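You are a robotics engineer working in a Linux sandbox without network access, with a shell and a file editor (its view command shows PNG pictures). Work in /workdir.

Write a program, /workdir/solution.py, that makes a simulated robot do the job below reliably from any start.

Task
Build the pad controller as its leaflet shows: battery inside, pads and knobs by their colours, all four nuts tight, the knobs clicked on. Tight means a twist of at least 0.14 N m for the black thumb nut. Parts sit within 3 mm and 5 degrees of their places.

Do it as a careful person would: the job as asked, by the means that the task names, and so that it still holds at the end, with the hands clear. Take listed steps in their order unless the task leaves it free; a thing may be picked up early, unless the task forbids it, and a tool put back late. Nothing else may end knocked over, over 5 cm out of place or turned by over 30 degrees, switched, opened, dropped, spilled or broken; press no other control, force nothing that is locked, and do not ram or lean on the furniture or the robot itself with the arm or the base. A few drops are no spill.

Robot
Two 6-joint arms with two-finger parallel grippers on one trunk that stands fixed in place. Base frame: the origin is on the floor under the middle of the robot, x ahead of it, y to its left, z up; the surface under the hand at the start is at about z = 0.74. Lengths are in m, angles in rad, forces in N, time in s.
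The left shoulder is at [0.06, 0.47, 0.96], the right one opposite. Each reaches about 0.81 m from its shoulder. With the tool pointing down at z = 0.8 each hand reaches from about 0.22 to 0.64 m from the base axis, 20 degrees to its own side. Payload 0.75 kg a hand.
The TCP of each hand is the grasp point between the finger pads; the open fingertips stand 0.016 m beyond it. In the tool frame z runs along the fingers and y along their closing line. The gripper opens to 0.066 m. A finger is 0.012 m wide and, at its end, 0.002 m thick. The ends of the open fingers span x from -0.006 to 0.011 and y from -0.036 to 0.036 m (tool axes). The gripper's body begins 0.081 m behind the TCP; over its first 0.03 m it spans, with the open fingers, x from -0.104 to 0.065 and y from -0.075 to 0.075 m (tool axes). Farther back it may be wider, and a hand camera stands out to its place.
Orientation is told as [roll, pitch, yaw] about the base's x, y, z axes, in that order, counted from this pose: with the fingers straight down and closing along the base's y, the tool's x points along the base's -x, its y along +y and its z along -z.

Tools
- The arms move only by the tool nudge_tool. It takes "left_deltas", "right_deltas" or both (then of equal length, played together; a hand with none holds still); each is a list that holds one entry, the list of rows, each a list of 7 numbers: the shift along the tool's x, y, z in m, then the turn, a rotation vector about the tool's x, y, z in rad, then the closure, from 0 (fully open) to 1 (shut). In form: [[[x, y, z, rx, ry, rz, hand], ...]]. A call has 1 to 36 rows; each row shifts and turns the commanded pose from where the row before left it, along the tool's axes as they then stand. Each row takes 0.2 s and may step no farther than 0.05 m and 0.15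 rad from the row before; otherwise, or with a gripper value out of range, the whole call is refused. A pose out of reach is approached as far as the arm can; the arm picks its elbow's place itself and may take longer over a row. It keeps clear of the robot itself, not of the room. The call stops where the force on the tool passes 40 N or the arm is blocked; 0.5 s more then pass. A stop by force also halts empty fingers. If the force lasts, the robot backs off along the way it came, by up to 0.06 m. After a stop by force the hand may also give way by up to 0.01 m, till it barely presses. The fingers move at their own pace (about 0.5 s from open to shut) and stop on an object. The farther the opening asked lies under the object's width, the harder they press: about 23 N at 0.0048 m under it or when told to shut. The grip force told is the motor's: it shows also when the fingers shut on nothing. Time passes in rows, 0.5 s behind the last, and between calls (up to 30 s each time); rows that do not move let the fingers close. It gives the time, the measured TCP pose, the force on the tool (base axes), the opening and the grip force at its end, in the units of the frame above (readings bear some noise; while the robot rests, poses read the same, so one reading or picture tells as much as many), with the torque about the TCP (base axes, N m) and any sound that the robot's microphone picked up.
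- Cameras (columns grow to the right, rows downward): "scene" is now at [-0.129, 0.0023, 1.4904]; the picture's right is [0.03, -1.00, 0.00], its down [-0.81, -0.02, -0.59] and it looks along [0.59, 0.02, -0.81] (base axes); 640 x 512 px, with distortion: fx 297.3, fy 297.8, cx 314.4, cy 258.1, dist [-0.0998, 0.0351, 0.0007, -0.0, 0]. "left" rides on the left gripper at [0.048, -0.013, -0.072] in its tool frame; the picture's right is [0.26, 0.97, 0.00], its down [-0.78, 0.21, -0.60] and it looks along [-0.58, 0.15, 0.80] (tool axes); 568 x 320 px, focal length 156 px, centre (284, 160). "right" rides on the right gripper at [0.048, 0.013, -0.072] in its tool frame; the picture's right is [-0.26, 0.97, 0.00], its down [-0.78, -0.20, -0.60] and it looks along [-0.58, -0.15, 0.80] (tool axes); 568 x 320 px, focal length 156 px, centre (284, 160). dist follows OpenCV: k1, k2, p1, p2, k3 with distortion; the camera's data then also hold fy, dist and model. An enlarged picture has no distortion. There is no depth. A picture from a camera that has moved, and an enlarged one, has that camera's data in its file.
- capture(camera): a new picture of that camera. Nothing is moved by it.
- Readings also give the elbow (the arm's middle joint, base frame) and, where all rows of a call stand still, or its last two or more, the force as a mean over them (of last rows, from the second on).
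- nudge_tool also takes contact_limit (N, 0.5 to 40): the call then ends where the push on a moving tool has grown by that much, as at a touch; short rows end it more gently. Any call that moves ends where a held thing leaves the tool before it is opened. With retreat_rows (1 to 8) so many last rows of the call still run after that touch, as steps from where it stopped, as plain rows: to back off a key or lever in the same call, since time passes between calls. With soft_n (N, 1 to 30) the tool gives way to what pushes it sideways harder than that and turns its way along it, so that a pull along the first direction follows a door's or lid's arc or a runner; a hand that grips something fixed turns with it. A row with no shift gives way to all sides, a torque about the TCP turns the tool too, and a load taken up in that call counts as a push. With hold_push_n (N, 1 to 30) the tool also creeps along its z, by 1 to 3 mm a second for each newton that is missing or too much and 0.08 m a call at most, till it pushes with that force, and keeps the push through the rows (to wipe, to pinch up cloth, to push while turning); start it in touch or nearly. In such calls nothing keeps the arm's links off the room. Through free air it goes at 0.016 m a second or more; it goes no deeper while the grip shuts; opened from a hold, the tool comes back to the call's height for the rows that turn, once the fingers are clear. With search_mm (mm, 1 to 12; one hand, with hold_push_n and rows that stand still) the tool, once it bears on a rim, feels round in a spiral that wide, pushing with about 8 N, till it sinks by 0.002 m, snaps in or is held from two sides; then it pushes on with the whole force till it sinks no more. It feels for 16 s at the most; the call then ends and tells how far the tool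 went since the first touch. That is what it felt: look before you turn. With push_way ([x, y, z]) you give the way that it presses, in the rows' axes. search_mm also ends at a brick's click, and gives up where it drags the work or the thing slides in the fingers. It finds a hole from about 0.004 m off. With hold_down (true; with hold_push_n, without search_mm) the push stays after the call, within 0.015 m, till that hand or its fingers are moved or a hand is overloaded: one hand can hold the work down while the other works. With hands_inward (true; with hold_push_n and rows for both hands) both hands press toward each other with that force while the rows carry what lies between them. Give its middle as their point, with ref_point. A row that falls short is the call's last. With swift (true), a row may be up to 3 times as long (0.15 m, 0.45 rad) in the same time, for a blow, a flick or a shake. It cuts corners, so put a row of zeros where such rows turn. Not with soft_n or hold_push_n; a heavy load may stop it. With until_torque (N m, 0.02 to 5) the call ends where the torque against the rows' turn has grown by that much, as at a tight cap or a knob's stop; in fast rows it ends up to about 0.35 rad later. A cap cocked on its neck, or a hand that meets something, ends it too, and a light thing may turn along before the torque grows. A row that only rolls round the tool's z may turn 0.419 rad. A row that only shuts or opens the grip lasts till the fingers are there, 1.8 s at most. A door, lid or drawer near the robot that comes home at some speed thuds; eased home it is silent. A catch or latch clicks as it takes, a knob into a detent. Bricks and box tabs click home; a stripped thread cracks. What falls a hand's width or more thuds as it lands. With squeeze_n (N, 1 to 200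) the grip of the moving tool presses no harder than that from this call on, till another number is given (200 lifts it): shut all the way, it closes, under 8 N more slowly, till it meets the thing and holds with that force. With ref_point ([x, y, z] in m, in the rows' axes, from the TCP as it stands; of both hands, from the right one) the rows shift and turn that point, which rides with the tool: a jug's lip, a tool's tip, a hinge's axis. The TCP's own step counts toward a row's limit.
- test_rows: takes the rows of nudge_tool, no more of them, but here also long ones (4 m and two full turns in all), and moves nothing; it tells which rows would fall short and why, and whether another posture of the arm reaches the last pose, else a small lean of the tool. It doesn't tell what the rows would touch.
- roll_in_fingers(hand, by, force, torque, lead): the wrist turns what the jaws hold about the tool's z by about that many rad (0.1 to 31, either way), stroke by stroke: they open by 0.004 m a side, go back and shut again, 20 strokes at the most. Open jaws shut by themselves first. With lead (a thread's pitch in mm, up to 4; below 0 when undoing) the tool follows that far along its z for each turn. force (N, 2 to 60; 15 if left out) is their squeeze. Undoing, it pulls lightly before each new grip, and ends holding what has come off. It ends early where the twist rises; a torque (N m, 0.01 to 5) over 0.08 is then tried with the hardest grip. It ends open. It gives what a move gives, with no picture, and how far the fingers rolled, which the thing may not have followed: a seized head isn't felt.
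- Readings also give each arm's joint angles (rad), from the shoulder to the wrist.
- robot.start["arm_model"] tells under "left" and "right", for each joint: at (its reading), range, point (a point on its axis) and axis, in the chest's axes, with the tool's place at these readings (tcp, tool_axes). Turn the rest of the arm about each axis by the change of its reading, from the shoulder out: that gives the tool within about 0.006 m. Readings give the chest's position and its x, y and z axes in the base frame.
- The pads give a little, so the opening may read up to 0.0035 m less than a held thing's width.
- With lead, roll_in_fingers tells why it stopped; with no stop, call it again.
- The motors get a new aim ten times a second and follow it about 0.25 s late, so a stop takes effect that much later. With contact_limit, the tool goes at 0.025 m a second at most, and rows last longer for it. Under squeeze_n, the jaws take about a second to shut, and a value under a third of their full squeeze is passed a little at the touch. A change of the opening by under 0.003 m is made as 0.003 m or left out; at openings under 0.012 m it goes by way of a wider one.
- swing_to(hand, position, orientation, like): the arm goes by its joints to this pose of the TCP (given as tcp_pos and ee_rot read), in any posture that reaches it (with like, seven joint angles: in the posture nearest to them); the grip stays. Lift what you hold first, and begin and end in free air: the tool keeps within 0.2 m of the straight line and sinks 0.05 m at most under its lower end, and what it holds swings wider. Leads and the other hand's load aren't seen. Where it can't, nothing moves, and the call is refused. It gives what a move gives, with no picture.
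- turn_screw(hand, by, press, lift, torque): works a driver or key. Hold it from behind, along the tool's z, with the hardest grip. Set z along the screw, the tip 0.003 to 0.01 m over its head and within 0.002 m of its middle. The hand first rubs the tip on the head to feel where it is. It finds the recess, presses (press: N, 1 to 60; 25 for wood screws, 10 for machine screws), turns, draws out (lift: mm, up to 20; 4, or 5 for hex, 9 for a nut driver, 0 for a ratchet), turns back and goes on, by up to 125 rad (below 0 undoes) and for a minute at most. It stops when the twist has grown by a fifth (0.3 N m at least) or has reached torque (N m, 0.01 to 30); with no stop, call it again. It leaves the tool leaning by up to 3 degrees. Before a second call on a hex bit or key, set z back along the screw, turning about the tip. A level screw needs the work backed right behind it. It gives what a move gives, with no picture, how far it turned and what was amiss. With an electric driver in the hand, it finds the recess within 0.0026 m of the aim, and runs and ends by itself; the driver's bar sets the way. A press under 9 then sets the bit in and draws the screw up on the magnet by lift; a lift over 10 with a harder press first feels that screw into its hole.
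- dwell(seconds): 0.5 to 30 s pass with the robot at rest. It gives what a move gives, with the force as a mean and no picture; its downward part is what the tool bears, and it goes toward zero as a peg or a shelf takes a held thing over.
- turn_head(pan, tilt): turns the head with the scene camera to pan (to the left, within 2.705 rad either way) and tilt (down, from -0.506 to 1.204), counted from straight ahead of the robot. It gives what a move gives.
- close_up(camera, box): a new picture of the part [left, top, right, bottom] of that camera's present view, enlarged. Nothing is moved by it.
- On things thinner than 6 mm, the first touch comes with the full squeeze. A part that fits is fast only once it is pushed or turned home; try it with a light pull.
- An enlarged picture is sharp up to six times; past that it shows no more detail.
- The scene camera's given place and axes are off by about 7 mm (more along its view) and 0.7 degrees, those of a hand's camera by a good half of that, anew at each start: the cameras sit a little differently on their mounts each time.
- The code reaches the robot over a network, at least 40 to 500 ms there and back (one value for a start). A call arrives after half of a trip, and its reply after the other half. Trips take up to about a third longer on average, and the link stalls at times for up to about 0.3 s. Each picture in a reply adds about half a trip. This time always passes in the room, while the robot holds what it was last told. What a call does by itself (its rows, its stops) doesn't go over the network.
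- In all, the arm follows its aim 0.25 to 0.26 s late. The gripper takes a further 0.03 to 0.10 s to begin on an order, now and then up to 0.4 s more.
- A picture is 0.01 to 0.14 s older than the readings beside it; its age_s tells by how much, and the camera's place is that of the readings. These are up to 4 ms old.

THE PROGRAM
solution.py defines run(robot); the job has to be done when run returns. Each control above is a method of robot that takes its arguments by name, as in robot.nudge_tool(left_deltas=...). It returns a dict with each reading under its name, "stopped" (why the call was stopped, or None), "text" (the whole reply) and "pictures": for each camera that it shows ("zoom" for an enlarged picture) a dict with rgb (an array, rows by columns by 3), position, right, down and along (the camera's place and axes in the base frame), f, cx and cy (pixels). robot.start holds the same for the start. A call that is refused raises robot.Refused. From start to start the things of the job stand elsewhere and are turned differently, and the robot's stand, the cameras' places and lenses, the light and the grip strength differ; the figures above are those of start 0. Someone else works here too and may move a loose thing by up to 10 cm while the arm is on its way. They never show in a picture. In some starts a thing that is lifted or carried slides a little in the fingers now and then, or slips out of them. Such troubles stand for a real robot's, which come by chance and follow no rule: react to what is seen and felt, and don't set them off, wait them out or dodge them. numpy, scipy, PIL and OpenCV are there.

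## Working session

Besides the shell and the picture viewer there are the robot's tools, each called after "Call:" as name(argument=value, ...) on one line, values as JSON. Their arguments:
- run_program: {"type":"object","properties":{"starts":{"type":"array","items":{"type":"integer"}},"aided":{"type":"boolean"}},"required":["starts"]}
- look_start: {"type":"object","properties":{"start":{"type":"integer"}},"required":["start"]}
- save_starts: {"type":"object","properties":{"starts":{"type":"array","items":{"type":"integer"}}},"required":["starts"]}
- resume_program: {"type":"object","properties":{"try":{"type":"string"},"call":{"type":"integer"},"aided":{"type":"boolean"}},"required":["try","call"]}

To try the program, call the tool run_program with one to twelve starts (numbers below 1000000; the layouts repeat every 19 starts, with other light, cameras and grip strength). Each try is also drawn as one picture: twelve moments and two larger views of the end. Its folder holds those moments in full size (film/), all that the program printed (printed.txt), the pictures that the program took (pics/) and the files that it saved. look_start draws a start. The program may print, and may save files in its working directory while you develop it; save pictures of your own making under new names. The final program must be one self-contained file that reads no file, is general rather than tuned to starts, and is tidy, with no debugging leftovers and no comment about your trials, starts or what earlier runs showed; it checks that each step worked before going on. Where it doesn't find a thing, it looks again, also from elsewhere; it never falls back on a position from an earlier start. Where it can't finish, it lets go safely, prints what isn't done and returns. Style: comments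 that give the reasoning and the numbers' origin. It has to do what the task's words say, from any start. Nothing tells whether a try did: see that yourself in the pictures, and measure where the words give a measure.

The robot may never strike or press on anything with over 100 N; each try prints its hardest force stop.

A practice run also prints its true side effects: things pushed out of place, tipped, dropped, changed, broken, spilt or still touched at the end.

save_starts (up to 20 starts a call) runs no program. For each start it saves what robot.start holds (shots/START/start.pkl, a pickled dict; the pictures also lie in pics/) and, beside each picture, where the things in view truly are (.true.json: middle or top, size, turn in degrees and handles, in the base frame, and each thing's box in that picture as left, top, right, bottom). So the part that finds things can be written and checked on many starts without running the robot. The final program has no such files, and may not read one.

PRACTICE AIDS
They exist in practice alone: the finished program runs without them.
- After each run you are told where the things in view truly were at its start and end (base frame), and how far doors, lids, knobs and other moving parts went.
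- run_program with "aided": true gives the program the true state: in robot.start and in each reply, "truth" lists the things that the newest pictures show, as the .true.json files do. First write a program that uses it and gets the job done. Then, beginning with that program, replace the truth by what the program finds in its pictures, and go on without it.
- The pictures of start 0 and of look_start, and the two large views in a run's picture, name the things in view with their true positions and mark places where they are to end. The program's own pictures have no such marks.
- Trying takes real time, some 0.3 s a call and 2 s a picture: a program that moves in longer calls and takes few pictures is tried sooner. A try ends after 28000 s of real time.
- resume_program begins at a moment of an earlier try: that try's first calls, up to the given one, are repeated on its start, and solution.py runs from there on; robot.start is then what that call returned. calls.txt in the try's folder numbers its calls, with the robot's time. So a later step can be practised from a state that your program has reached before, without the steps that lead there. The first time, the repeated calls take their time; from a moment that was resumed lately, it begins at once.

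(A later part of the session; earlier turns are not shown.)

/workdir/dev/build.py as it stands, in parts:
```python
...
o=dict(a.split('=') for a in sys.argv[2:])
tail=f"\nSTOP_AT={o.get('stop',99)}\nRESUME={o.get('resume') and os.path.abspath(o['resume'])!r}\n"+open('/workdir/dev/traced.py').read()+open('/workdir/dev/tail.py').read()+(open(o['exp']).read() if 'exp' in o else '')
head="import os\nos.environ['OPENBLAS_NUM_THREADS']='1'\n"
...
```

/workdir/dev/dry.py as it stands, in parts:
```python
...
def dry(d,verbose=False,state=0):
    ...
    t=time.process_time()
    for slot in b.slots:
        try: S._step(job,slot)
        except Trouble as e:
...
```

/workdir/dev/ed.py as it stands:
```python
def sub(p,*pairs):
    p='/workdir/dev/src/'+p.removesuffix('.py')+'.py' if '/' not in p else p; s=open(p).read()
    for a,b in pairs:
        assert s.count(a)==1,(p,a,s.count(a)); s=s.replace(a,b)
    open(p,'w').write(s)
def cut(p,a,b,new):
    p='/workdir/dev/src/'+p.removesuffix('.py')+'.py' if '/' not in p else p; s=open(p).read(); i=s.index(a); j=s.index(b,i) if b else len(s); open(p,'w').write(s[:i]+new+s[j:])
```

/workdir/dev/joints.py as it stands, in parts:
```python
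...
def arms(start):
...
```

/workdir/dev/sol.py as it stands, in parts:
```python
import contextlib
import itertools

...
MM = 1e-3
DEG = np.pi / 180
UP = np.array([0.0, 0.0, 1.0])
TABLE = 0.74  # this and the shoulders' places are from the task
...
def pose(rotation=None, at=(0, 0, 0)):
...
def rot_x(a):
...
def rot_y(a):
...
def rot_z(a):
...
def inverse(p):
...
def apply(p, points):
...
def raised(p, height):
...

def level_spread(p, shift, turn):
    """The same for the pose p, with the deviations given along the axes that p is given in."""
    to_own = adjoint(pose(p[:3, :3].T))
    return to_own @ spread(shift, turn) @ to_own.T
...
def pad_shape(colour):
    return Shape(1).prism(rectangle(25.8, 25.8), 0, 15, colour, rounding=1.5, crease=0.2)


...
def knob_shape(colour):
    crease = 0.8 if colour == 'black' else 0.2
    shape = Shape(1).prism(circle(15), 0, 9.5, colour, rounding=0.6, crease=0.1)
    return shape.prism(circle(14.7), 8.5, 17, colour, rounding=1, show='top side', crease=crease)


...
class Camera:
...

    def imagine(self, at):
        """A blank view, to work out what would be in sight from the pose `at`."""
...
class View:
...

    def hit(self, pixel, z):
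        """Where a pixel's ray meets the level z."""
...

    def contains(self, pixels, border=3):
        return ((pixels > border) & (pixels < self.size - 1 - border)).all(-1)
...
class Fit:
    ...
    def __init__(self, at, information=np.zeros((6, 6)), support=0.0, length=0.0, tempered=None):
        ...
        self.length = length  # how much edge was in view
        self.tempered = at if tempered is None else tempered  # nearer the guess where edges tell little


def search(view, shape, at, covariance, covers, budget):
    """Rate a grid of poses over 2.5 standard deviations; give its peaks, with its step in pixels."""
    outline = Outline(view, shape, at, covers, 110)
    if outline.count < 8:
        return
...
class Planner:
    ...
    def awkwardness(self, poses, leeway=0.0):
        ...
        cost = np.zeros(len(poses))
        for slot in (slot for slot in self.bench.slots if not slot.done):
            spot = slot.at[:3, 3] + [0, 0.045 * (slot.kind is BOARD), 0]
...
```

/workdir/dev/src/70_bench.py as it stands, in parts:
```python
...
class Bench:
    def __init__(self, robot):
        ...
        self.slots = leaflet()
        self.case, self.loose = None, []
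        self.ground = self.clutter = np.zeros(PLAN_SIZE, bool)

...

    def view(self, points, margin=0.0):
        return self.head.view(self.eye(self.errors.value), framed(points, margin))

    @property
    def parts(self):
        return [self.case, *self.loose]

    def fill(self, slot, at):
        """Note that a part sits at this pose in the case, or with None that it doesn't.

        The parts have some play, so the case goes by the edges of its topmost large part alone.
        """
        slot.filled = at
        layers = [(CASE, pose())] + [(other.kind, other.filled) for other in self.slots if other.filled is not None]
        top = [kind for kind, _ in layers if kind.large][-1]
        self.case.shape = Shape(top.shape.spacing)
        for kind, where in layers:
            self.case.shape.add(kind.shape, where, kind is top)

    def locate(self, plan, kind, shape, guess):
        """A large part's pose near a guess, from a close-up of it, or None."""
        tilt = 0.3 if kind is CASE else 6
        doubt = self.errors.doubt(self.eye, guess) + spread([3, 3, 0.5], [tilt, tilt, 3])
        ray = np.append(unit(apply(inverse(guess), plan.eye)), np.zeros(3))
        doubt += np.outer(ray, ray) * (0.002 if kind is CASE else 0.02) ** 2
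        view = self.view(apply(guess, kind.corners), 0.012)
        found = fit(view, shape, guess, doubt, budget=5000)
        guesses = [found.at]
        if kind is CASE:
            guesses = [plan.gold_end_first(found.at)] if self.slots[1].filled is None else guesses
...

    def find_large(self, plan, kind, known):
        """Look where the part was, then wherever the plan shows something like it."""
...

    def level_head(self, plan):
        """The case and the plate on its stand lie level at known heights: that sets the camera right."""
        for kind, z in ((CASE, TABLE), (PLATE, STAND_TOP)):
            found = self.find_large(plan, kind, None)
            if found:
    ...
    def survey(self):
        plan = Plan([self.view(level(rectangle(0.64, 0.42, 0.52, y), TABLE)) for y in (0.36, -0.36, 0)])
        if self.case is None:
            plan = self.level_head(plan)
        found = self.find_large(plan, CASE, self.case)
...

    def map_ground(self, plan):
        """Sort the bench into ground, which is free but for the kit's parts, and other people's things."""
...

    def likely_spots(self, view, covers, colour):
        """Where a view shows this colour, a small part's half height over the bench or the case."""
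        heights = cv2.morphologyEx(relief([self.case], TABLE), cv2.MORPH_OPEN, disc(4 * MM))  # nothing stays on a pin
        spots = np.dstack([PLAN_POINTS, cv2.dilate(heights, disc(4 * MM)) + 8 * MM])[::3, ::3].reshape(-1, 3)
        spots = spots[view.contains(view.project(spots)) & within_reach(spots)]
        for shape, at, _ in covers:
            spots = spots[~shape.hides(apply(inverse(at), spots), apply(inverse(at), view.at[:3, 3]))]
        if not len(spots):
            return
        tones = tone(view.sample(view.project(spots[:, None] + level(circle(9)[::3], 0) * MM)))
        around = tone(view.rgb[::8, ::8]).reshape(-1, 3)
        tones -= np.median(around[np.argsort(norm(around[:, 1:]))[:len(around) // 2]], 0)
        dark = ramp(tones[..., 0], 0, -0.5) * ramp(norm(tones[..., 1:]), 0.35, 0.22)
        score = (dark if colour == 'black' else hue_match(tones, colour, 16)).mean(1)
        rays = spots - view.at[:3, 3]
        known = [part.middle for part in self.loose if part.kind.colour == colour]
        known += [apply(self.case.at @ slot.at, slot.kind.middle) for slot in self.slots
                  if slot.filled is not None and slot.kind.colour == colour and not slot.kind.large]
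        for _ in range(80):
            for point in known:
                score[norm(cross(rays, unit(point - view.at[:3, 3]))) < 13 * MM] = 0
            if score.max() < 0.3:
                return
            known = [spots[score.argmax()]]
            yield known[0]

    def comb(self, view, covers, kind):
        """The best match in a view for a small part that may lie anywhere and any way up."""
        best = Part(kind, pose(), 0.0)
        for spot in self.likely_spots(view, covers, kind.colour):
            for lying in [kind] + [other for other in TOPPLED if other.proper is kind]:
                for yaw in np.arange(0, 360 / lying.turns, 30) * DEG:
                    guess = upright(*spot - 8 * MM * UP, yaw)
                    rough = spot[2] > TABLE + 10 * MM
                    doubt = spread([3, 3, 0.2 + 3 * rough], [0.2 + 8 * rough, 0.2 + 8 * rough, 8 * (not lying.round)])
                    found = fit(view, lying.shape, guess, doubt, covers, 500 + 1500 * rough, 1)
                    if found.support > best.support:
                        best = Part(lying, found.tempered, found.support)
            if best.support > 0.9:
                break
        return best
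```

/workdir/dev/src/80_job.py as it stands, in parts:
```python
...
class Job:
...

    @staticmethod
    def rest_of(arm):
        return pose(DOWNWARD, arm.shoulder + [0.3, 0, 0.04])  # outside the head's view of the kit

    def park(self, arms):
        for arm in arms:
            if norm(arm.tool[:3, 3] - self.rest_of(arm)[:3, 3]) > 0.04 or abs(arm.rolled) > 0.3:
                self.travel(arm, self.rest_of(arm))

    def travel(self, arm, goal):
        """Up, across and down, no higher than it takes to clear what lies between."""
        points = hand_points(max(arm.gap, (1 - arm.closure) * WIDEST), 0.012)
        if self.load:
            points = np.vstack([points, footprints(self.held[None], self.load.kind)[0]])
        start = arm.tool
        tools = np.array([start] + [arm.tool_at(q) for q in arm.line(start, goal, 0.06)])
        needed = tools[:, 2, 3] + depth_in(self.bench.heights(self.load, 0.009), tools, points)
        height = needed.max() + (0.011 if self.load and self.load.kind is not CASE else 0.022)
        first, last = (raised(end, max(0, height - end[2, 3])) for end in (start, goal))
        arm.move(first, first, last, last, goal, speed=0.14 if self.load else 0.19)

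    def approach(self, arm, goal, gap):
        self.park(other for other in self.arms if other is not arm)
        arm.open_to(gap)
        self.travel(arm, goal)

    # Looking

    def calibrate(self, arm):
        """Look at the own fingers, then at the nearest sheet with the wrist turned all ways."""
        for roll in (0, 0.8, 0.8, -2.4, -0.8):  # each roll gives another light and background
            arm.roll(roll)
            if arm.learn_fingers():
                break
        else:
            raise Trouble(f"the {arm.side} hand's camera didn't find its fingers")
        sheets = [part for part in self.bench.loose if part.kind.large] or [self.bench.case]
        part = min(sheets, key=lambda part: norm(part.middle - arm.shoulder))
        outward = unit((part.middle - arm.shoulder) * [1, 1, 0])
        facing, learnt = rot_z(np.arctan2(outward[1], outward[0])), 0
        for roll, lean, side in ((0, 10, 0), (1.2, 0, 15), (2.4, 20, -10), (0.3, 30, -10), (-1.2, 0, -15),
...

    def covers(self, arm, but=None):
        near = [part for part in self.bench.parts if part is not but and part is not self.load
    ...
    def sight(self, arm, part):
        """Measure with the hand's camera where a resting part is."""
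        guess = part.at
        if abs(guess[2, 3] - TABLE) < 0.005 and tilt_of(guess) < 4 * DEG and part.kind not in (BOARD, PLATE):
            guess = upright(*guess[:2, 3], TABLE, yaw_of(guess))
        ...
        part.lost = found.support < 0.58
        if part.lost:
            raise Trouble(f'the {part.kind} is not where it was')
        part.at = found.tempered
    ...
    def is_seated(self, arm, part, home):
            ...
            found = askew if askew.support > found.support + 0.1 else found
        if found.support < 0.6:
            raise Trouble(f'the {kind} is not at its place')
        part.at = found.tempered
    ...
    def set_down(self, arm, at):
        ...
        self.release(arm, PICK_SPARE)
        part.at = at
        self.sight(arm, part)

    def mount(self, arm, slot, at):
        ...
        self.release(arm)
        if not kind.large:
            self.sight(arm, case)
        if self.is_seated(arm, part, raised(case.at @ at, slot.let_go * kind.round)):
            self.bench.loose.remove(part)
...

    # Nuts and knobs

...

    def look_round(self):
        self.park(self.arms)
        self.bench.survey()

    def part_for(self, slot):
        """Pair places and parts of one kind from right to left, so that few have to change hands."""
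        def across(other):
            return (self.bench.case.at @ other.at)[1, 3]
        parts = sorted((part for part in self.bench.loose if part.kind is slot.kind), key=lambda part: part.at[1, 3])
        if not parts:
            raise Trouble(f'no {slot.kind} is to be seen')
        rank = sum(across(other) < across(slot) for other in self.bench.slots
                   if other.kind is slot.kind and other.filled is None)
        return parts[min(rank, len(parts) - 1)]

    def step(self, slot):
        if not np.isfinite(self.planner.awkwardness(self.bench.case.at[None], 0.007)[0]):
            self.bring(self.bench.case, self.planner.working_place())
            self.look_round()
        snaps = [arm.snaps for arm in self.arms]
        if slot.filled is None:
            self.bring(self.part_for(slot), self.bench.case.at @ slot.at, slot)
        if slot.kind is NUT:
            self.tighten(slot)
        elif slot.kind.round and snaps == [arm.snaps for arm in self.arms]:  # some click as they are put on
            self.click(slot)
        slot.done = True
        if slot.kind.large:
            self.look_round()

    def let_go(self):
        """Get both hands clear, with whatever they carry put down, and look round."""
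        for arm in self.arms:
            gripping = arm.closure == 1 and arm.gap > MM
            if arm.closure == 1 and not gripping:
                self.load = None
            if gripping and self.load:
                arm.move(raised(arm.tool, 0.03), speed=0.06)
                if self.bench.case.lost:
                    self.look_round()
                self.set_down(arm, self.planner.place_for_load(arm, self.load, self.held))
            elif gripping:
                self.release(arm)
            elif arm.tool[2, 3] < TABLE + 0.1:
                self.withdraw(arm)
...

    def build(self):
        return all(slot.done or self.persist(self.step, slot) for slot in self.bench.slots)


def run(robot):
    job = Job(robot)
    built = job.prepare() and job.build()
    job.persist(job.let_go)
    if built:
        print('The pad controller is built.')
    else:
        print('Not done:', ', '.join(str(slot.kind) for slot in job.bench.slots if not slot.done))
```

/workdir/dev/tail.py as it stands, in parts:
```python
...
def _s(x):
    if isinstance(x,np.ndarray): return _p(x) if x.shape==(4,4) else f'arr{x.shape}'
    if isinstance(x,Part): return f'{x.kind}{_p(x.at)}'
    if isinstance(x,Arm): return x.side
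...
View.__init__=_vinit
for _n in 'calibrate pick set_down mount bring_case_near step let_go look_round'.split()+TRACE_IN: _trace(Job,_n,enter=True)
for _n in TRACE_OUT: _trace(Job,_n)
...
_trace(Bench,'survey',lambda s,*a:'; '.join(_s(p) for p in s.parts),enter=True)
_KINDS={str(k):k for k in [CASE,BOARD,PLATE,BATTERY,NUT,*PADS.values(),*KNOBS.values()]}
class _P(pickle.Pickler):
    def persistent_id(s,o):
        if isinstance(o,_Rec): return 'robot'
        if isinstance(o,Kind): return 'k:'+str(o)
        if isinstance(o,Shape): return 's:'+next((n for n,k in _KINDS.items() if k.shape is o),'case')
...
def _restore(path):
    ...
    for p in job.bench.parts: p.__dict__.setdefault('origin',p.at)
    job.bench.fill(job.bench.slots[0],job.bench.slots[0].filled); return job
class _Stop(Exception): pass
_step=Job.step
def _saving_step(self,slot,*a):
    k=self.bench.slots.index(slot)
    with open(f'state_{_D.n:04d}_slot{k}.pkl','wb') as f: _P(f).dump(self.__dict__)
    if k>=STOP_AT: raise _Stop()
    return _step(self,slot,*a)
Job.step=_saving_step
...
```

```bash
cd /workdir; cat > /tmp/e.py <<'EOF'
import sys; sys.path.insert(0,'/workdir/dev')
from ed import *
sub('30_parts',
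("    return Shape(1).prism(rectangle(25.8, 25.8), 0, 15, colour, rounding=1.5, crease=0.2)\n",
 "    shape = Shape(1).prism(rectangle(25.8, 25.8), 0, 15, colour, rounding=1.5, crease=0.2)\n    return shape.printed(level(rectangle(19, 19)[::-1], 0), -UP, 'black', 'grey')\n"),
("rounding=0.6, crease=0.1)\n","rounding=0.6, crease=0.1)\n    shape.printed(level(circle(6.6)[::-1], 0), -UP, 'black', 'grey')\n"))
sub('40_fit',("""  # nearer the guess where edges tell little
""","""  # nearer the guess where edges tell little

    @property
    def merit(self):
        \"\"\"For choosing between shapes: an edge that is found counts for one, a missing one against it.\"\"\"
        return (self.support - 0.7) * np.sqrt(self.length)
"""))
cut('40_fit',"    def imagine(","    def view(","")
cut('40_fit',"    def hit(","    def contains(","")
cut('70_bench',"    def fill(self","    def locate(",'''    @property
    def layers(self):
        """The case and what is in it, as (kind, pose in the case)."""
        return [(CASE, pose())] + [(slot.kind, slot.filled) for slot in self.slots if slot.filled is not None]

    def missing(self):
        """The kinds of the parts that are neither in the case nor known to lie anywhere."""
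        wanted = collections.Counter(slot.kind for slot in self.slots if slot.filled is None)
        return list(wanted - collections.Counter(part.kind.proper for part in self.loose))

    def fill(self, slot, at):
        """Note that a part sits at this pose in the case, or with None that it doesn't.

        The parts have some play, so the case goes by the edges of its topmost large part alone.
        """
        slot.filled, slot.done = at, False
        top = [kind for kind, _ in self.layers if kind.large][-1]
        self.case.shape = Shape(top.shape.spacing)
        for kind, where in self.layers:
            self.case.shape.add(kind.shape, where, kind is top)

''')
cut('70_bench',"        guesses = [found.at]\n","    def level_head(",'''        found = fit(view, shape, plan.gold_end_first(found.at) if top is CASE else found.at, spread(1.5, 0.7))
        return found if found.support > 0.62 else None

    def find_large(self, plan, kind, places=()):
        """Look at the given places, then wherever the plan shows something like the part."""
        shape, (top, offset) = kind.shape, (kind, pose())
        if kind is CASE:
            shape, (top, offset) = self.case.shape, [layer for layer in self.layers if layer[0].large][-1]
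        guesses = plan.large_guesses(top, TABLE + offset[2, 3] if kind is CASE else STAND_TOP)
        for guess in itertools.chain(places, (guess @ inverse(offset) for guess in guesses)):
            tilt = 0.3 if kind is CASE else 6
            ray = np.append(unit(apply(inverse(guess), plan.eye)), np.zeros(3))
            doubt = (self.errors.doubt(self.eye, guess) + spread([3, 3, 0.5], [tilt, tilt, 3])
                     + np.outer(ray, ray) * (0.002 if kind is CASE else 0.02) ** 2)
            view = self.view(apply(guess, kind.corners), 0.012)
            at = fit(view, shape, guess, doubt, budget=5000).at
            found = fit(view, shape, plan.gold_end_first(at) if top is CASE else at, spread(1.5, 0.7))
            if found.support > 0.62:
                return found
        return None

''')
cut('70_bench',"    def locate(","    def find_large(","")
sub('70_bench',("self.find_large(plan, kind, None)","self.find_large(plan, kind)"),
("        self.case, self.loose = None, []\n","        self.case, self.loose = Part(CASE, pose()), []\n        self.case.lost = True\n"))
cut('70_bench',"        if self.case is None:\n            plan =","    def map_ground(",'''        if not self.errors.value.any():
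            plan = self.level_head(plan)
        before, self.loose = [part for part in self.loose if not part.lost], []
        for kind in (kind for kind in self.missing() if kind.large):
            found = self.find_large(plan, kind, [part.at for part in before if part.kind is kind])
            if found:
                self.loose.append(Part(kind, found.at))
        if self.case.lost or not any(map(self.is_on_case, self.loose)):
            found = self.find_large(plan, CASE, [self.case.at] * self.ground.any())
            self.case.at, self.case.lost = (found or self.case).at, not found
        for part in plan.small_parts([kind for kind in self.missing() if not kind.large], self.parts):
            stayed = any(old.kind is part.kind and norm(old.middle - part.middle) < 6 * MM for old in before)
            if self.ground.any() and not stayed and part.kind in self.missing():  # it may have fallen any way up
                part = self.comb(self.view([part.middle], 0.025), self.covers(), part.kind, part.middle) or part
            self.note(part)
        for part in before:  # what is hidden from the head is taken to be where it was last seen
            self.note(part)
        self.map_ground(plan)
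        if not self.case.lost:
            self.inspect()

    def note(self, part):
        if part.kind.proper in self.missing() and all(norm(part.middle - other.middle) > 13 * MM for other in self.loose):
            self.loose.append(part)

    def is_on_case(self, part):
        beyond = np.abs(apply(inverse(self.case.at), part.middle)[:2]) - CASE.size[:2] / 2
        return beyond.max() < part.kind.size[1] / 2 - 7 * MM

    def covers(self):
        return [(part.shape, part.at, MM) for part in self.parts]

    def inspect(self):
        """A part that the head misses in the case counts as loose there, so that a hand will have a look."""
        slots = [slot for slot in self.slots if slot.filled is not None and not slot.kind.large]
        view = self.view(self.case.corners) if slots else None
        for slot in slots:
            home = self.case.at @ slot.filled
            covers = [(kind.shape, self.case.at @ at, MM) for kind, at in self.layers if at is not slot.filled]
            covers += self.covers()[1:]
            if (Outline(view, slot.kind.shape, home, covers).length > 0.03
                    and fit(view, slot.kind.shape, home, spread(0.8, [0.5, 0.5, 2]), covers).support < 0.55):
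                self.fill(slot, None)
                self.note(Part(slot.kind, home))

''')
cut('70_bench',"    def likely_spots(",None,'''    def likely_spots(self, view, covers, colour):
        """Where a view shows this colour, a small part's half height over the bench or the case."""
        heights = cv2.morphologyEx(relief([self.case], TABLE), cv2.MORPH_OPEN, disc(4 * MM))  # nothing stays on a pin
        spots = np.dstack([PLAN_POINTS, cv2.dilate(heights, disc(4 * MM)) + 8 * MM])[::3, ::3].reshape(-1, 3)
        eye = view.at[:3, 3]
        spots = spots[view.contains(view.project(spots)) & within_reach(spots)]
        for shape, at, _ in covers:
            spots = spots[~shape.hides(apply(inverse(at), spots), apply(inverse(at), eye))]
        if not len(spots):
            return
        rings = level(np.vstack([circle(9)[::3], circle(46)[::6]]), 0) * MM
        sample = tone(view.rgb[::8, ::8]).reshape(-1, 3)
        grey = np.median(sample[np.argsort(norm(sample[:, 1:]))[:len(sample) // 2]], 0)
        tones = tone(view.sample(view.project(spots[:, None] + rings))) - grey
        dark = ramp(tones[..., 0], 0, -0.5) * ramp(norm(tones[..., 1:]), 0.35, 0.22)
        inner, outer = (dark if colour == 'black' else hue_match(tones, colour, 16)).reshape(-1, 2, 8).mean(2).T
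        score = (inner > 0.3) * (1 + inner - outer)
        known = [part.middle for part in self.loose if part.kind.colour == colour]
        known += [apply(self.case.at @ at, kind.middle) for kind, at in self.layers if kind.colour == colour and not kind.large]
        for _ in range(60):
            for point in known:
                score[norm(cross(spots - eye, unit(point - eye))) < 13 * MM] = 0
            if not score.any():
                return
            known = [spots[score.argmax()]]
            yield known[0]

    def comb(self, view, covers, kind, spot=None):
        """Search a view, or one spot in it, for a small part that may lie any way up and on anything."""
        for x, y, z in self.likely_spots(view, covers, kind.colour) if spot is None else [spot]:
            rough = z > TABLE + 10 * MM
            tilt, tried = 0.2 + 8 * rough, []
            for lying in [kind] + [other for other in TOPPLED if other.proper is kind]:
                doubt = spread([3, 3, 0.2 + 3 * rough], [tilt, tilt, 8 * (not lying.round)])
                for yaw in np.arange(0, 360 / lying.turns, 30) * DEG:
                    guess = upright(x, y, z - 8 * MM if rough else TABLE, yaw)
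                    tried.append((fit(view, lying.shape, guess, doubt, covers, 500 + 1500 * rough, 1), lying))
            found, lying = max(tried, key=lambda pair: pair[0].merit)
            part = Part(lying, found.tempered)
            others = [other.middle for other in self.loose]
            others += [apply(self.case.at @ at, kind.middle) for other, at in self.layers if not other.large]
            if found.support > 0.8 and found.length > 0.04 and all(norm(part.middle - at) > 12 * MM for at in others):
                return part
        return None
''')
sub('10_geometry',("import contextlib\n","import collections\nimport contextlib\n"))
cut('80_job',"    def calibrate(","    def covers(",'''    @staticmethod
    def vantage(arm, point, distance, roll=0.0, lean=0, side=0):
        """A tool pose that shows a point to the hand's camera, drawn back and leaning as far as it must."""
        outward = unit((point - arm.shoulder) * [1, 1, 0])
        facing = rot_z(np.arctan2(outward[1], outward[0]))
        for more in range(0, 26, 2):
            turn = facing @ rot_y(-(lean + more) * DEG) @ rot_x(side * DEG) @ rot_z(roll) @ DOWNWARD
            tool = pose(turn, point - turn @ [0.02, 0, distance] - outward * more * 5 * MM)
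            if arm.room(tool) > 0.05:
                return tool
        return None

    def look_at(self, point, distance):
        """Bring the nearer hand's camera over a point. Gives that arm, or None if it is too far."""
        arm = self.arms[self.planner.stretch(point).argmin()]
        tool = self.vantage(arm, point, distance)
        if tool is None:
            return None
        self.approach(arm, tool, WIDEST)
        return arm

    def calibrate(self, arm):
        """Look at the own fingers, then at the nearest sheet with the wrist turned all ways."""
        for roll in (0, 0.8, 0.8, -2.4, -0.8):  # each roll gives another light and background
            arm.roll(roll)
            if arm.learn_fingers():
                break
        else:
            raise Trouble(f"the {arm.side} hand's camera didn't find its fingers")
        sheets = [part for part in self.bench.loose if part.kind.large] or [self.bench.case]
        part = min(sheets, key=lambda part: norm(part.middle - arm.shoulder))
        learnt = 0
        for turn in ((0, 10, 0), (1.2, 0, 15), (2.4, 20, -10), (0.3, 30, -10), (-1.2, 0, -15), (-2.4, 15, 10),
                     (-0.3, -10, 10)):
            tool = self.vantage(arm, part.middle, 0.1 if learnt else 0.14, *turn)
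            if tool is not None:
                self.approach(arm, tool, WIDEST)
                learnt += arm.learn_joints(part.shape, part.at)
        if learnt < 3:
            raise Trouble(f"the {arm.side} hand's camera didn't find the {part.kind}")

    def look_round(self):
        self.park(self.arms)
        self.bench.survey()
        if self.bench.case.lost:
            self.hunt(CASE)
            self.bench.survey()
        if self.bench.case.lost:
            raise Trouble('the case is not to be seen')

    def lookouts(self, kind):
        """Views, with what is in their way: close-ups by the head, then the hands' from behind the large parts."""
        bench = self.bench
        tiles = [np.array([x, y, TABLE]) for y in (-0.11, 0.11, -0.33, 0.33) for x in (0.35, 0.55)]
        if not kind.large:
            yield from ((bench.view([point], 0.115), bench.covers()) for point in [bench.case.middle, *tiles])
        behind = [part.middle + [0.1, y, 0] for part in bench.parts if part.kind.large and not part.lost
                  for y in (-0.06, 0.06)]
        for point in tiles if kind.large else behind + tiles:
            arm = self.look_at(point, 0.25 if kind.large else 0.15)
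            if arm:
                seen = arm.view(framed([point], 0.2 if kind.large else 0.11)), [arm.cover, *bench.covers()]
                self.park([arm])
                yield seen

    def hunt(self, kind):
        """Look for a missing part more closely, and from elsewhere."""
        bench = self.bench
        self.park(self.arms)
        for view, covers in self.lookouts(kind):
            found = bench.find_large(Plan([view]), kind) if kind.large else bench.comb(view, covers, kind)
            if found and kind is CASE:
                bench.case.at = found.at
            elif found:
                bench.loose.append(Part(kind, found.at) if kind.large else found)
            if found:
                return

''')
cut('80_job',"        guess = part.at\n        if abs(guess","        if part.lost:\n            raise Trouble(f'the {part.kind} is not where",'''        kind, guess = part.kind, part.at
        flat = abs(guess[2, 3] - TABLE) < 0.005 and tilt_of(guess) < 4 * DEG and kind not in (BOARD, PLATE)
        if flat:
            guess = upright(*guess[:2, 3], TABLE, yaw_of(guess))
        rise, tilt = (0.5, 0.2) if flat or kind.large else (3, 4)  # the head can't tell these of a small part
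        noise = spread([3, 3, rise], [tilt, tilt, 0 if kind.round else 1.5 if kind.large else 4])
        found = fit(self.view_of(arm, kind, guess), part.shape, guess, noise + arm.errors.doubt(arm.eye, guess),
                    self.covers(arm, part), 4000)
        part.lost = found.support < (0.58 if kind.large else 0.68)
''')
cut('10_geometry',"\n\ndef level_spread",None,"")
cut('80_job',"        if not kind.large:\n            self.sight(arm, case)\n        if self.is_seated","    # Nuts and knobs",'''        self.check_in(arm, part, slot, at)

    def check_in(self, arm, part, slot, at):
        """Note the part as being in its slot if it is seen to sit there."""
        case, kind = self.bench.case, slot.kind
        if not kind.large:
            self.sight(arm, case)
        if self.is_seated(arm, part, raised(case.at @ at, slot.let_go * kind.round)):
            self.bench.loose.remove(part)
            self.bench.fill(slot, at)
            if kind.large:
                case.at = part.at @ inverse(at)

''')
sub('80_job',("""        if found.support < 0.6:
            raise Trouble(f'the {kind} is not at its place')""","""        part.lost = found.support < 0.65
        if part.lost:
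            raise Trouble(f'the {kind} is not at its place')"""),
("        part.at = at\n        self.sight(arm, part)\n","        part.at, part.lost = at, tilt_of(at) > 40 * DEG  # then it has fallen over\n        if not part.lost:\n            self.sight(arm, part)\n"),
("            if arm.closure == 1 and not gripping:\n                self.load = None\n","            if arm.closure == 1 and not gripping and self.load:\n                self.load.lost, self.load = True, None\n"),
("        self.bench.survey()\n\n    def prepare","        self.look_round()\n\n    def prepare"))
s=open('dev/src/80_job.py').read(); i=s.rindex("    def look_round(self):"); j=s.index("    def let_go(")
s=s[:i]+'''    def part_for(self, slot):
        """The loose part to put in a slot, stood up first if need be."""
        bench = self.bench

        def across(other):
            return (bench.case.at @ other.at)[1, 3]

        for _ in range(6):
            if slot.kind in bench.missing():  # even if there is another: it may lie in the case, in the way
                self.hunt(slot.kind)
            parts = sorted((part for part in bench.loose if part.kind.proper is slot.kind), key=lambda part: part.at[1, 3])
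            if not parts:
                raise Trouble(f'no {slot.kind} is to be seen')
            # Places and parts are paired from right to left, so that few have to change hands.
            rank = sum(across(other) < across(slot) for other in bench.slots if other.kind is slot.kind and other.filled is None)
            part = next(filter(bench.is_on_case, parts), parts[min(rank, len(parts) - 1)])
            if part.kind is slot.kind:
                return part
            self.bring(part, self.planner.tipping_place(part))
            self.look_round()
        raise Trouble(f"the {slot.kind} won't stand up")

    def fill(self, slot):
        part = self.part_for(slot)
        home = self.bench.case.at @ slot.at
        if norm((part.at - home)[:2, 3]) < 5 * MM:  # it may be in already
            self.check_in(self.look_at(part.middle, 0.06), part, slot, slot.at)
        if slot.filled is None:
            self.bring(part, home, slot)

    def step(self):
        """Do the leaflet's first step that isn't done."""
        if not np.isfinite(self.planner.awkwardness(self.bench.case.at[None], 0.007)[0]):
            self.bring(self.bench.case, self.planner.working_place())
            self.look_round()
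        slot, snaps = self.bench.to_do[0], [arm.snaps for arm in self.arms]
        if slot.filled is None:
            self.fill(slot)
        if slot.kind is NUT:
            self.tighten(slot)
        elif slot.kind.round and snaps == [arm.snaps for arm in self.arms]:  # some click as they are put on
            self.click(slot)
        slot.done = True
        if all(other.kind.name != slot.kind.name for other in self.bench.to_do):
            self.look_round()

'''+s[j:]
open('dev/src/80_job.py','w').write(s)
cut('80_job',"    def build(self):",None,'''    def build(self):
        for _ in range(2 * len(self.bench.slots)):  # a later look may find that a step has come undone
            if not self.bench.to_do or not self.persist(self.step):
                return


def run(robot):
    job = Job(robot)
    if job.prepare():
        job.build()
    if job.bench.to_do:
        job.persist(job.let_go)
        print('Not done:', ', '.join(str(slot.kind) for slot in job.bench.to_do))
    else:
        print('The pad controller is built.')
''')
sub('70_bench',("    @property\n    def layers","    @property\n    def to_do(self):\n        return [slot for slot in self.slots if not slot.done]\n\n    @property\n    def layers"),
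("[self.case.at] * self.ground.any())","[self.case.at])"))
sub('75_planning',("for slot in (slot for slot in self.bench.slots if not slot.done):","for slot in self.bench.to_do:"))
sub('dev/tail.py',("def _saving_step(self,slot,*a):\n    k=self.bench.slots.index(slot)","def _saving_step(self):\n    k=self.bench.slots.index(self.bench.to_do[0]) if self.bench.to_do else 20; _log('STEP',k,self.bench.to_do and _s(self.bench.to_do[0]))"),("return _step(self,slot,*a)","return _step(self)"),
("job.bench.fill(job.bench.slots[0],job.bench.slots[0].filled); return job","s=job.bench.slots[0]; d=s.done; job.bench.fill(s,s.filled); s.done=d; return job"),
("bring_case_near step let_go look_round","make_room hunt let_go look_round"),
("_KINDS={str(k):k for k in [CASE,BOARD,PLATE,BATTERY,NUT,*PADS.values(),*KNOBS.values()]}","def _kn(k): return str(k) if k.proper is k else f'{k}/{k.size[2]*1e3:.0f}'\n_KINDS={_kn(k):k for k in [CASE,BOARD,PLATE,BATTERY,NUT,*PADS.values(),*KNOBS.values(),*TOPPLED]}\n_trace(Bench,'comb')"),
("return 'k:'+str(o)","return 'k:'+_kn(o)"),("return f'{x.kind}{_p(x.at)}'","return f'{_kn(x.kind)}{_p(x.at)}'"))
sub('dev/dry.py',("    for slot in b.slots:\n        try: S._step(job,slot)","    for slot in b.slots:\n        try: S._step(job)"))
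EOF
python /tmp/e.py; python dev/build.py; sed -n '/^class Bench/,/def map_ground/p' dev/src/70_bench.py | tail -n +48
```

```text
        shape, (top, offset) = kind.shape, (kind, pose())
        if kind is CASE:
            shape, (top, offset) = self.case.shape, [layer for layer in self.layers if layer[0].large][-1]
        guesses = plan.large_guesses(top, TABLE + offset[2, 3] if kind is CASE else STAND_TOP)
        for guess in itertools.chain(places, (guess @ inverse(offset) for guess in guesses)):
            tilt = 0.3 if kind is CASE else 6
            ray = np.append(unit(apply(inverse(guess), plan.eye)), np.zeros(3))
            doubt = (self.errors.doubt(self.eye, guess) + spread([3, 3, 0.5], [tilt, tilt, 3])
                     + np.outer(ray, ray) * (0.002 if kind is CASE else 0.02) ** 2)
            view = self.view(apply(guess, kind.corners), 0.012)
            at = fit(view, shape, guess, doubt, budget=5000).at
            found = fit(view, shape, plan.gold_end_first(at) if top is CASE else at, spread(1.5, 0.7))
            if found.support > 0.62:
                return found
        return None

    def level_head(self, plan):
        """The case and the plate on its stand lie level at known heights: that sets the camera right."""
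        for kind, z in ((CASE, TABLE), (PLATE, STAND_TOP)):
            found = self.find_large(plan, kind)
            if found:
                self.errors.learn(self.eye, upright(*found.at[:2, 3], z, yaw_of(found.at)), found,
                                  spread([100, 100, 0.3], [0.05, 0.05, 30]))
        for view in plan.views:
            view.at = self.eye(self.errors.value)
        return Plan(plan.views)

    def survey(self):
        plan = Plan([self.view(level(rectangle(0.64, 0.42, 0.52, y), TABLE)) for y in (0.36, -0.36, 0)])
        if not self.errors.value.any():
            plan = self.level_head(plan)
        before, self.loose = [part for part in self.loose if not part.lost], []
        for kind in (kind for kind in self.missing() if kind.large):
            found = self.find_large(plan, kind, [part.at for part in before if part.kind is kind])
            if found:
                self.loose.append(Part(kind, found.at))
        if self.case.lost or not any(map(self.is_on_case, self.loose)):
            found = self.find_large(plan, CASE, [self.case.at])
            self.case.at, self.case.lost = (found or self.case).at, not found
        for part in plan.small_parts([kind for kind in self.missing() if not kind.large], self.parts):
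            stayed = any(old.kind is part.kind and norm(old.middle - part.middle) < 6 * MM for old in before)
            if self.ground.any() and not stayed and part.kind in self.missing():  # it may have fallen any way up
                part = self.comb(self.view([part.middle], 0.025), self.covers(), part.kind, part.middle) or part
            self.note(part)
        for part in before:  # what is hidden from the head is taken to be where it was last seen
            self.note(part)
        self.map_ground(plan)
        if not self.case.lost:
            self.inspect()

    def note(self, part):
        if part.kind.proper in self.missing() and all(norm(part.middle - other.middle) > 13 * MM for other in self.loose):
            self.loose.append(part)

    def is_on_case(self, part):
        beyond = np.abs(apply(inverse(self.case.at), part.middle)[:2]) - CASE.size[:2] / 2
        return beyond.max() < part.kind.size[1] / 2 - 7 * MM

    def covers(self):
        return [(part.shape, part.at, MM) for part in self.parts]

    def inspect(self):
        """A part that the head misses in the case counts as loose there, so that a hand will have a look."""
        slots = [slot for slot in self.slots if slot.filled is not None and not slot.kind.large]
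        view = self.view(self.case.corners) if slots else None
        for slot in slots:
            home = self.case.at @ slot.filled
            covers = [(kind.shape, self.case.at @ at, MM) for kind, at in self.layers if at is not slot.filled]
            covers += self.covers()[1:]
            if (Outline(view, slot.kind.shape, home, covers).length > 0.03
                    and fit(view, slot.kind.shape, home, spread(0.8, [0.5, 0.5, 2]), covers).support < 0.55):
                self.fill(slot, None)
                self.note(Part(slot.kind, home))

    def map_ground(self, plan):
```

```bash
cd /workdir; cat > /tmp/e.py <<'EOF'
import sys; sys.path.insert(0,'/workdir/dev')
from ed import *
sub('70_bench',
("        if not self.errors.value.any():\n            plan = self.level_head(plan)\n","        first = not self.ground.any()\n        if first:\n            plan = self.level_head(plan)\n"),
("            found = self.find_large(plan, CASE, [self.case.at])\n            self.case.at, self.case.lost = (found or self.case).at, not found\n",
 "            found = self.find_large(plan, CASE, [self.case.at] if within_reach(self.case.middle) else [])\n            self.case.lost = not found\n            if not found:\n                self.loose = before\n                return\n            self.case.at = found.at\n"),
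("Part(CASE, pose()), []","Part(CASE, upright(2, 0, TABLE)), []  # nowhere, till it is seen"),
("if self.ground.any() and not stayed and","if not first and not stayed and"),
("        if not self.case.lost:\n            self.inspect()\n","        self.inspect()\n"),
("        if part.kind.proper in self.missing() and all(norm(part.middle - other.middle) > 13 * MM for other in self.loose):\n            self.loose.append(part)\n",
 "        if part.kind.proper in self.missing() and self.is_new(part):\n            self.loose.append(part)\n\n"
 "    def is_new(self, part):\n        return all(norm(part.middle - other.middle) > 12 * MM for other in self.small_parts)\n"),
("    def missing(self):",'''    @property
    def small_parts(self):
        mounted = [Part(kind, self.case.at @ at) for kind, at in self.layers]
        return [part for part in self.loose + mounted if not part.kind.large]

    def missing(self):'''),
("""        known = [part.middle for part in self.loose if part.kind.colour == colour]
        known += [apply(self.case.at @ at, kind.middle) for kind, at in self.layers if kind.colour == colour and not kind.large]
""","        known = [part.middle for part in self.small_parts if part.kind.colour == colour]\n"),
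("""            others = [other.middle for other in self.loose]
            others += [apply(self.case.at @ at, kind.middle) for other, at in self.layers if not other.large]
""",""),("all(norm(part.middle - at) > 12 * MM for at in others)","self.is_new(part)"),
("[self.case.at] if within_reach(self.case.middle) else []","[self.case.at] if self.case.at[0, 3] < 1 else []"))
sub('80_job',
("        slot, snaps = self.bench.to_do[0],","        if not self.bench.to_do:\n            return\n        slot, snaps = self.bench.to_do[0],"),
("        self.approach(arm, tool, WIDEST)\n        return arm","        self.approach(arm, tool, 0 if arm.closure == 1 else WIDEST)\n        return arm"))
EOF
python /tmp/e.py; python dev/build.py
cat > dev/t_comb.py <<'EOF'
"""comb on the toppled pictures of run 026 (head and hand), and on upright parts in the same views"""
import sys,io,glob,pickle,time; sys.path.insert(0,'/workdir/dev')
import soldev as S
from soldev import *
S._D.txt=io.StringIO(); S._D.robot=None; S._D.fits=io.BytesIO()
job=S._restore('runs/022_start6/state_0254_slot2.pkl'); b=job.bench; b.loose=[]
for f in sorted(glob.glob('runs/026_start6/top_*.pkl'),key=lambda f:int(f.split('_')[-1][:-4])):
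    k,deg,rgb,fo,c,at,mid,tr,gap,tool=pickle.load(open(f,'rb'))
    v=View(dict(rgb=rgb,f=fo,cx=c[0]+.5,cy=c[1]+.5),at); cov=b.covers()+([(hand_shape(gap),tool,MM)] if gap else [])
    t=time.time(); out=[]; b.loose=[]
    for _ in range(1 if gap else 3):
        p=b.comb(v,cov,S._KINDS[k])
        if not p: break
        out.append(f'{S._kn(p.kind)} y{yaw_of(p.at)/DEG:.0f} d{norm(p.middle-mid)*1e3:.0f}'); b.loose.append(p)
    print(k,deg,'hand' if gap else 'head',out,f'{time.time()-t:.0f}s')
EOF
python dev/t_comb.py
```

```text
orange knob 90 hand ['orange knob/15 y-176 d4'] 0s
orange knob 90 hand [] 1s
orange knob 90 head ['orange knob y-0 d68', 'orange knob/15 y-0 d4', 'orange knob/15 y102 d179'] 7s
orange knob 180 hand ['orange knob/17 y0 d7'] 0s
orange knob 180 hand [] 1s
orange knob 180 head ['orange knob y-0 d69', 'orange knob y0 d7'] 12s
black knob 90 hand ['black knob/15 y177 d4'] 0s
black knob 90 hand [] 1s
black knob 90 head ['black knob y-0 d93', 'black knob/15 y179 d5', 'black knob/15 y178 d294'] 4s
black knob 180 hand ['black knob/17 y-0 d4'] 0s
black knob 180 hand ['black knob y-0 d82'] 0s
black knob 180 head ['black knob y0 d4', 'black knob/15 y138 d84'] 10s
nut 90 hand ['nut/21 y-1 d3'] 0s
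nut 90 hand ['nut y0 d59'] 0s
nut 90 head ['nut/21 y0 d3', 'nut y0 d83'] 29s
nut 180 hand [] 2s
nut 180 hand ['nut y0 d59'] 1s
nut 180 head ['nut/15 y-0 d3', 'nut y0 d83'] 34s
green pad 90 hand ['green pad/26 y-1 d6'] 0s
green pad 90 hand ['green pad/26 y-1 d5'] 0s
green pad 90 head ['green pad y-8 d189', 'green pad/26 y-178 d8'] 3s
green pad 180 hand ['green pad/15 y-1 d5'] 0s
green pad 180 hand ['green pad/15 y0 d4'] 0s
green pad 180 head ['green pad/15 y-0 d4', 'green pad y-10 d189'] 3s
red pad 90 hand ['red pad/15 y60 d27'] 0s
red pad 90 hand ['red pad y60 d27'] 0s
red pad 90 head ['red pad y14 d121', 'red pad y59 d28'] 4s
```

```bash
cd /workdir; cat > dev/t_comb2.py <<'EOF'
import sys,io,glob,pickle,time; sys.path.insert(0,'/workdir/dev')
import soldev as S
from soldev import *
from tools import sheet
S._D.txt=io.StringIO(); S._D.robot=None; S._D.fits=io.BytesIO(); ims=[]
for f in sorted(glob.glob('runs/026_start6/top_*.pkl'),key=lambda f:int(f.split('_')[-1][:-4])):
    k,deg,rgb,fo,c,at,mid,tr,gap,tool=pickle.load(open(f,'rb')); kind=S._KINDS[k]
    if k=='red pad': mid=np.array([.3747,.1828,.7475]); deg=180
    v=View(dict(rgb=rgb,f=fo,cx=c[0]+.5,cy=c[1]+.5),at); cov=[(hand_shape(gap),tool,MM)] if gap else []
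    out=[]
    for lying in [kind]+[o for o in TOPPLED if o.proper is kind]:
        r=max((S._fit(v,lying.shape,upright(*mid[:2],TABLE,y*DEG),spread([3,3,.2],[.2,.2,8*(not lying.round)]),cov,500,1) for y in np.arange(0,360/lying.turns,30)),key=lambda r:r.merit)
        out.append((r,lying))
    print(k,deg,'hand' if gap else 'head',' | '.join(f'{r.support:.2f} L{r.length*1e3:.0f}' for r,l in out))
    r,l=out[-1 if deg==180 else -2]
    s=apply(inverse(at),mid); p=fo*s[:2]/s[2]+c; R=fo*0.026/s[2]
    M=np.array([[120/R,0,120-p[0]*120/R],[0,120/R,120-p[1]*120/R]]); im=cv2.warpAffine(rgb[...,::-1].copy(),M,(240,240),flags=cv2.INTER_CUBIC); im=np.uint8(255*(im/255)**0.7)
    for q in Outline(v,l.shape,r.at,cov).pixels: cv2.circle(im,tuple(np.rint(M[:,:2]@q+M[:,2]).astype(int)),0,(255,255,0))
    ims.append(im)
sheet(ims,6,w=240)
EOF
python dev/t_comb2.py
```

```text
orange knob 90 hand 0.41 L122 | 0.93 L126 | 0.43 L140
orange knob 90 hand 0.51 L121 | 0.94 L89 | 0.41 L140
orange knob 90 head 0.41 L125 | 0.95 L146 | 0.36 L145
orange knob 180 hand 0.89 L121 | 0.38 L90 | 0.93 L140
orange knob 180 hand 0.78 L124 | 0.43 L133 | 0.93 L141
orange knob 180 head 0.94 L126 | 0.72 L129 | 0.86 L144
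black knob 90 hand 0.49 L121 | 0.87 L125 | 0.47 L140
black knob 90 hand 0.56 L122 | 0.88 L74 | 0.46 L140
black knob 90 head 0.50 L128 | 0.94 L127 | 0.48 L146
black knob 180 hand 0.89 L122 | 0.59 L126 | 0.89 L140
black knob 180 hand 0.82 L121 | 0.52 L90 | 0.85 L140
black knob 180 head 0.92 L128 | 0.87 L128 | 0.88 L146
nut 90 hand 0.46 L109 | 0.64 L138 | 0.86 L157 | 0.52 L157
nut 90 hand 0.46 L101 | 0.57 L112 | 0.89 L82 | 0.47 L159
nut 90 head 0.56 L120 | 0.80 L128 | 0.89 L151 | 0.66 L151
nut 180 hand 0.76 L101 | 0.64 L109 | 0.56 L82 | 0.81 L157
nut 180 hand 0.70 L109 | 0.63 L109 | 0.60 L64 | 0.71 L150
nut 180 head 0.85 L119 | 0.74 L109 | 0.77 L131 | 0.94 L151
green pad 90 hand 0.34 L139 | 0.90 L215 | 0.30 L215
green pad 90 hand 0.49 L139 | 0.90 L128 | 0.33 L215
green pad 90 head 0.41 L139 | 0.99 L174 | 0.32 L250
green pad 180 hand 0.61 L139 | 0.70 L139 | 0.98 L215
green pad 180 hand 0.72 L139 | 0.56 L139 | 0.99 L215
green pad 180 head 0.99 L174 | 0.59 L174 | 1.00 L250
red pad 180 hand 0.92 L174 | 0.56 L174 | 0.95 L250
red pad 180 hand 0.93 L143 | 0.59 L116 | 0.97 L211
red pad 180 head 0.98 L174 | 0.53 L174 | 0.99 L250
```

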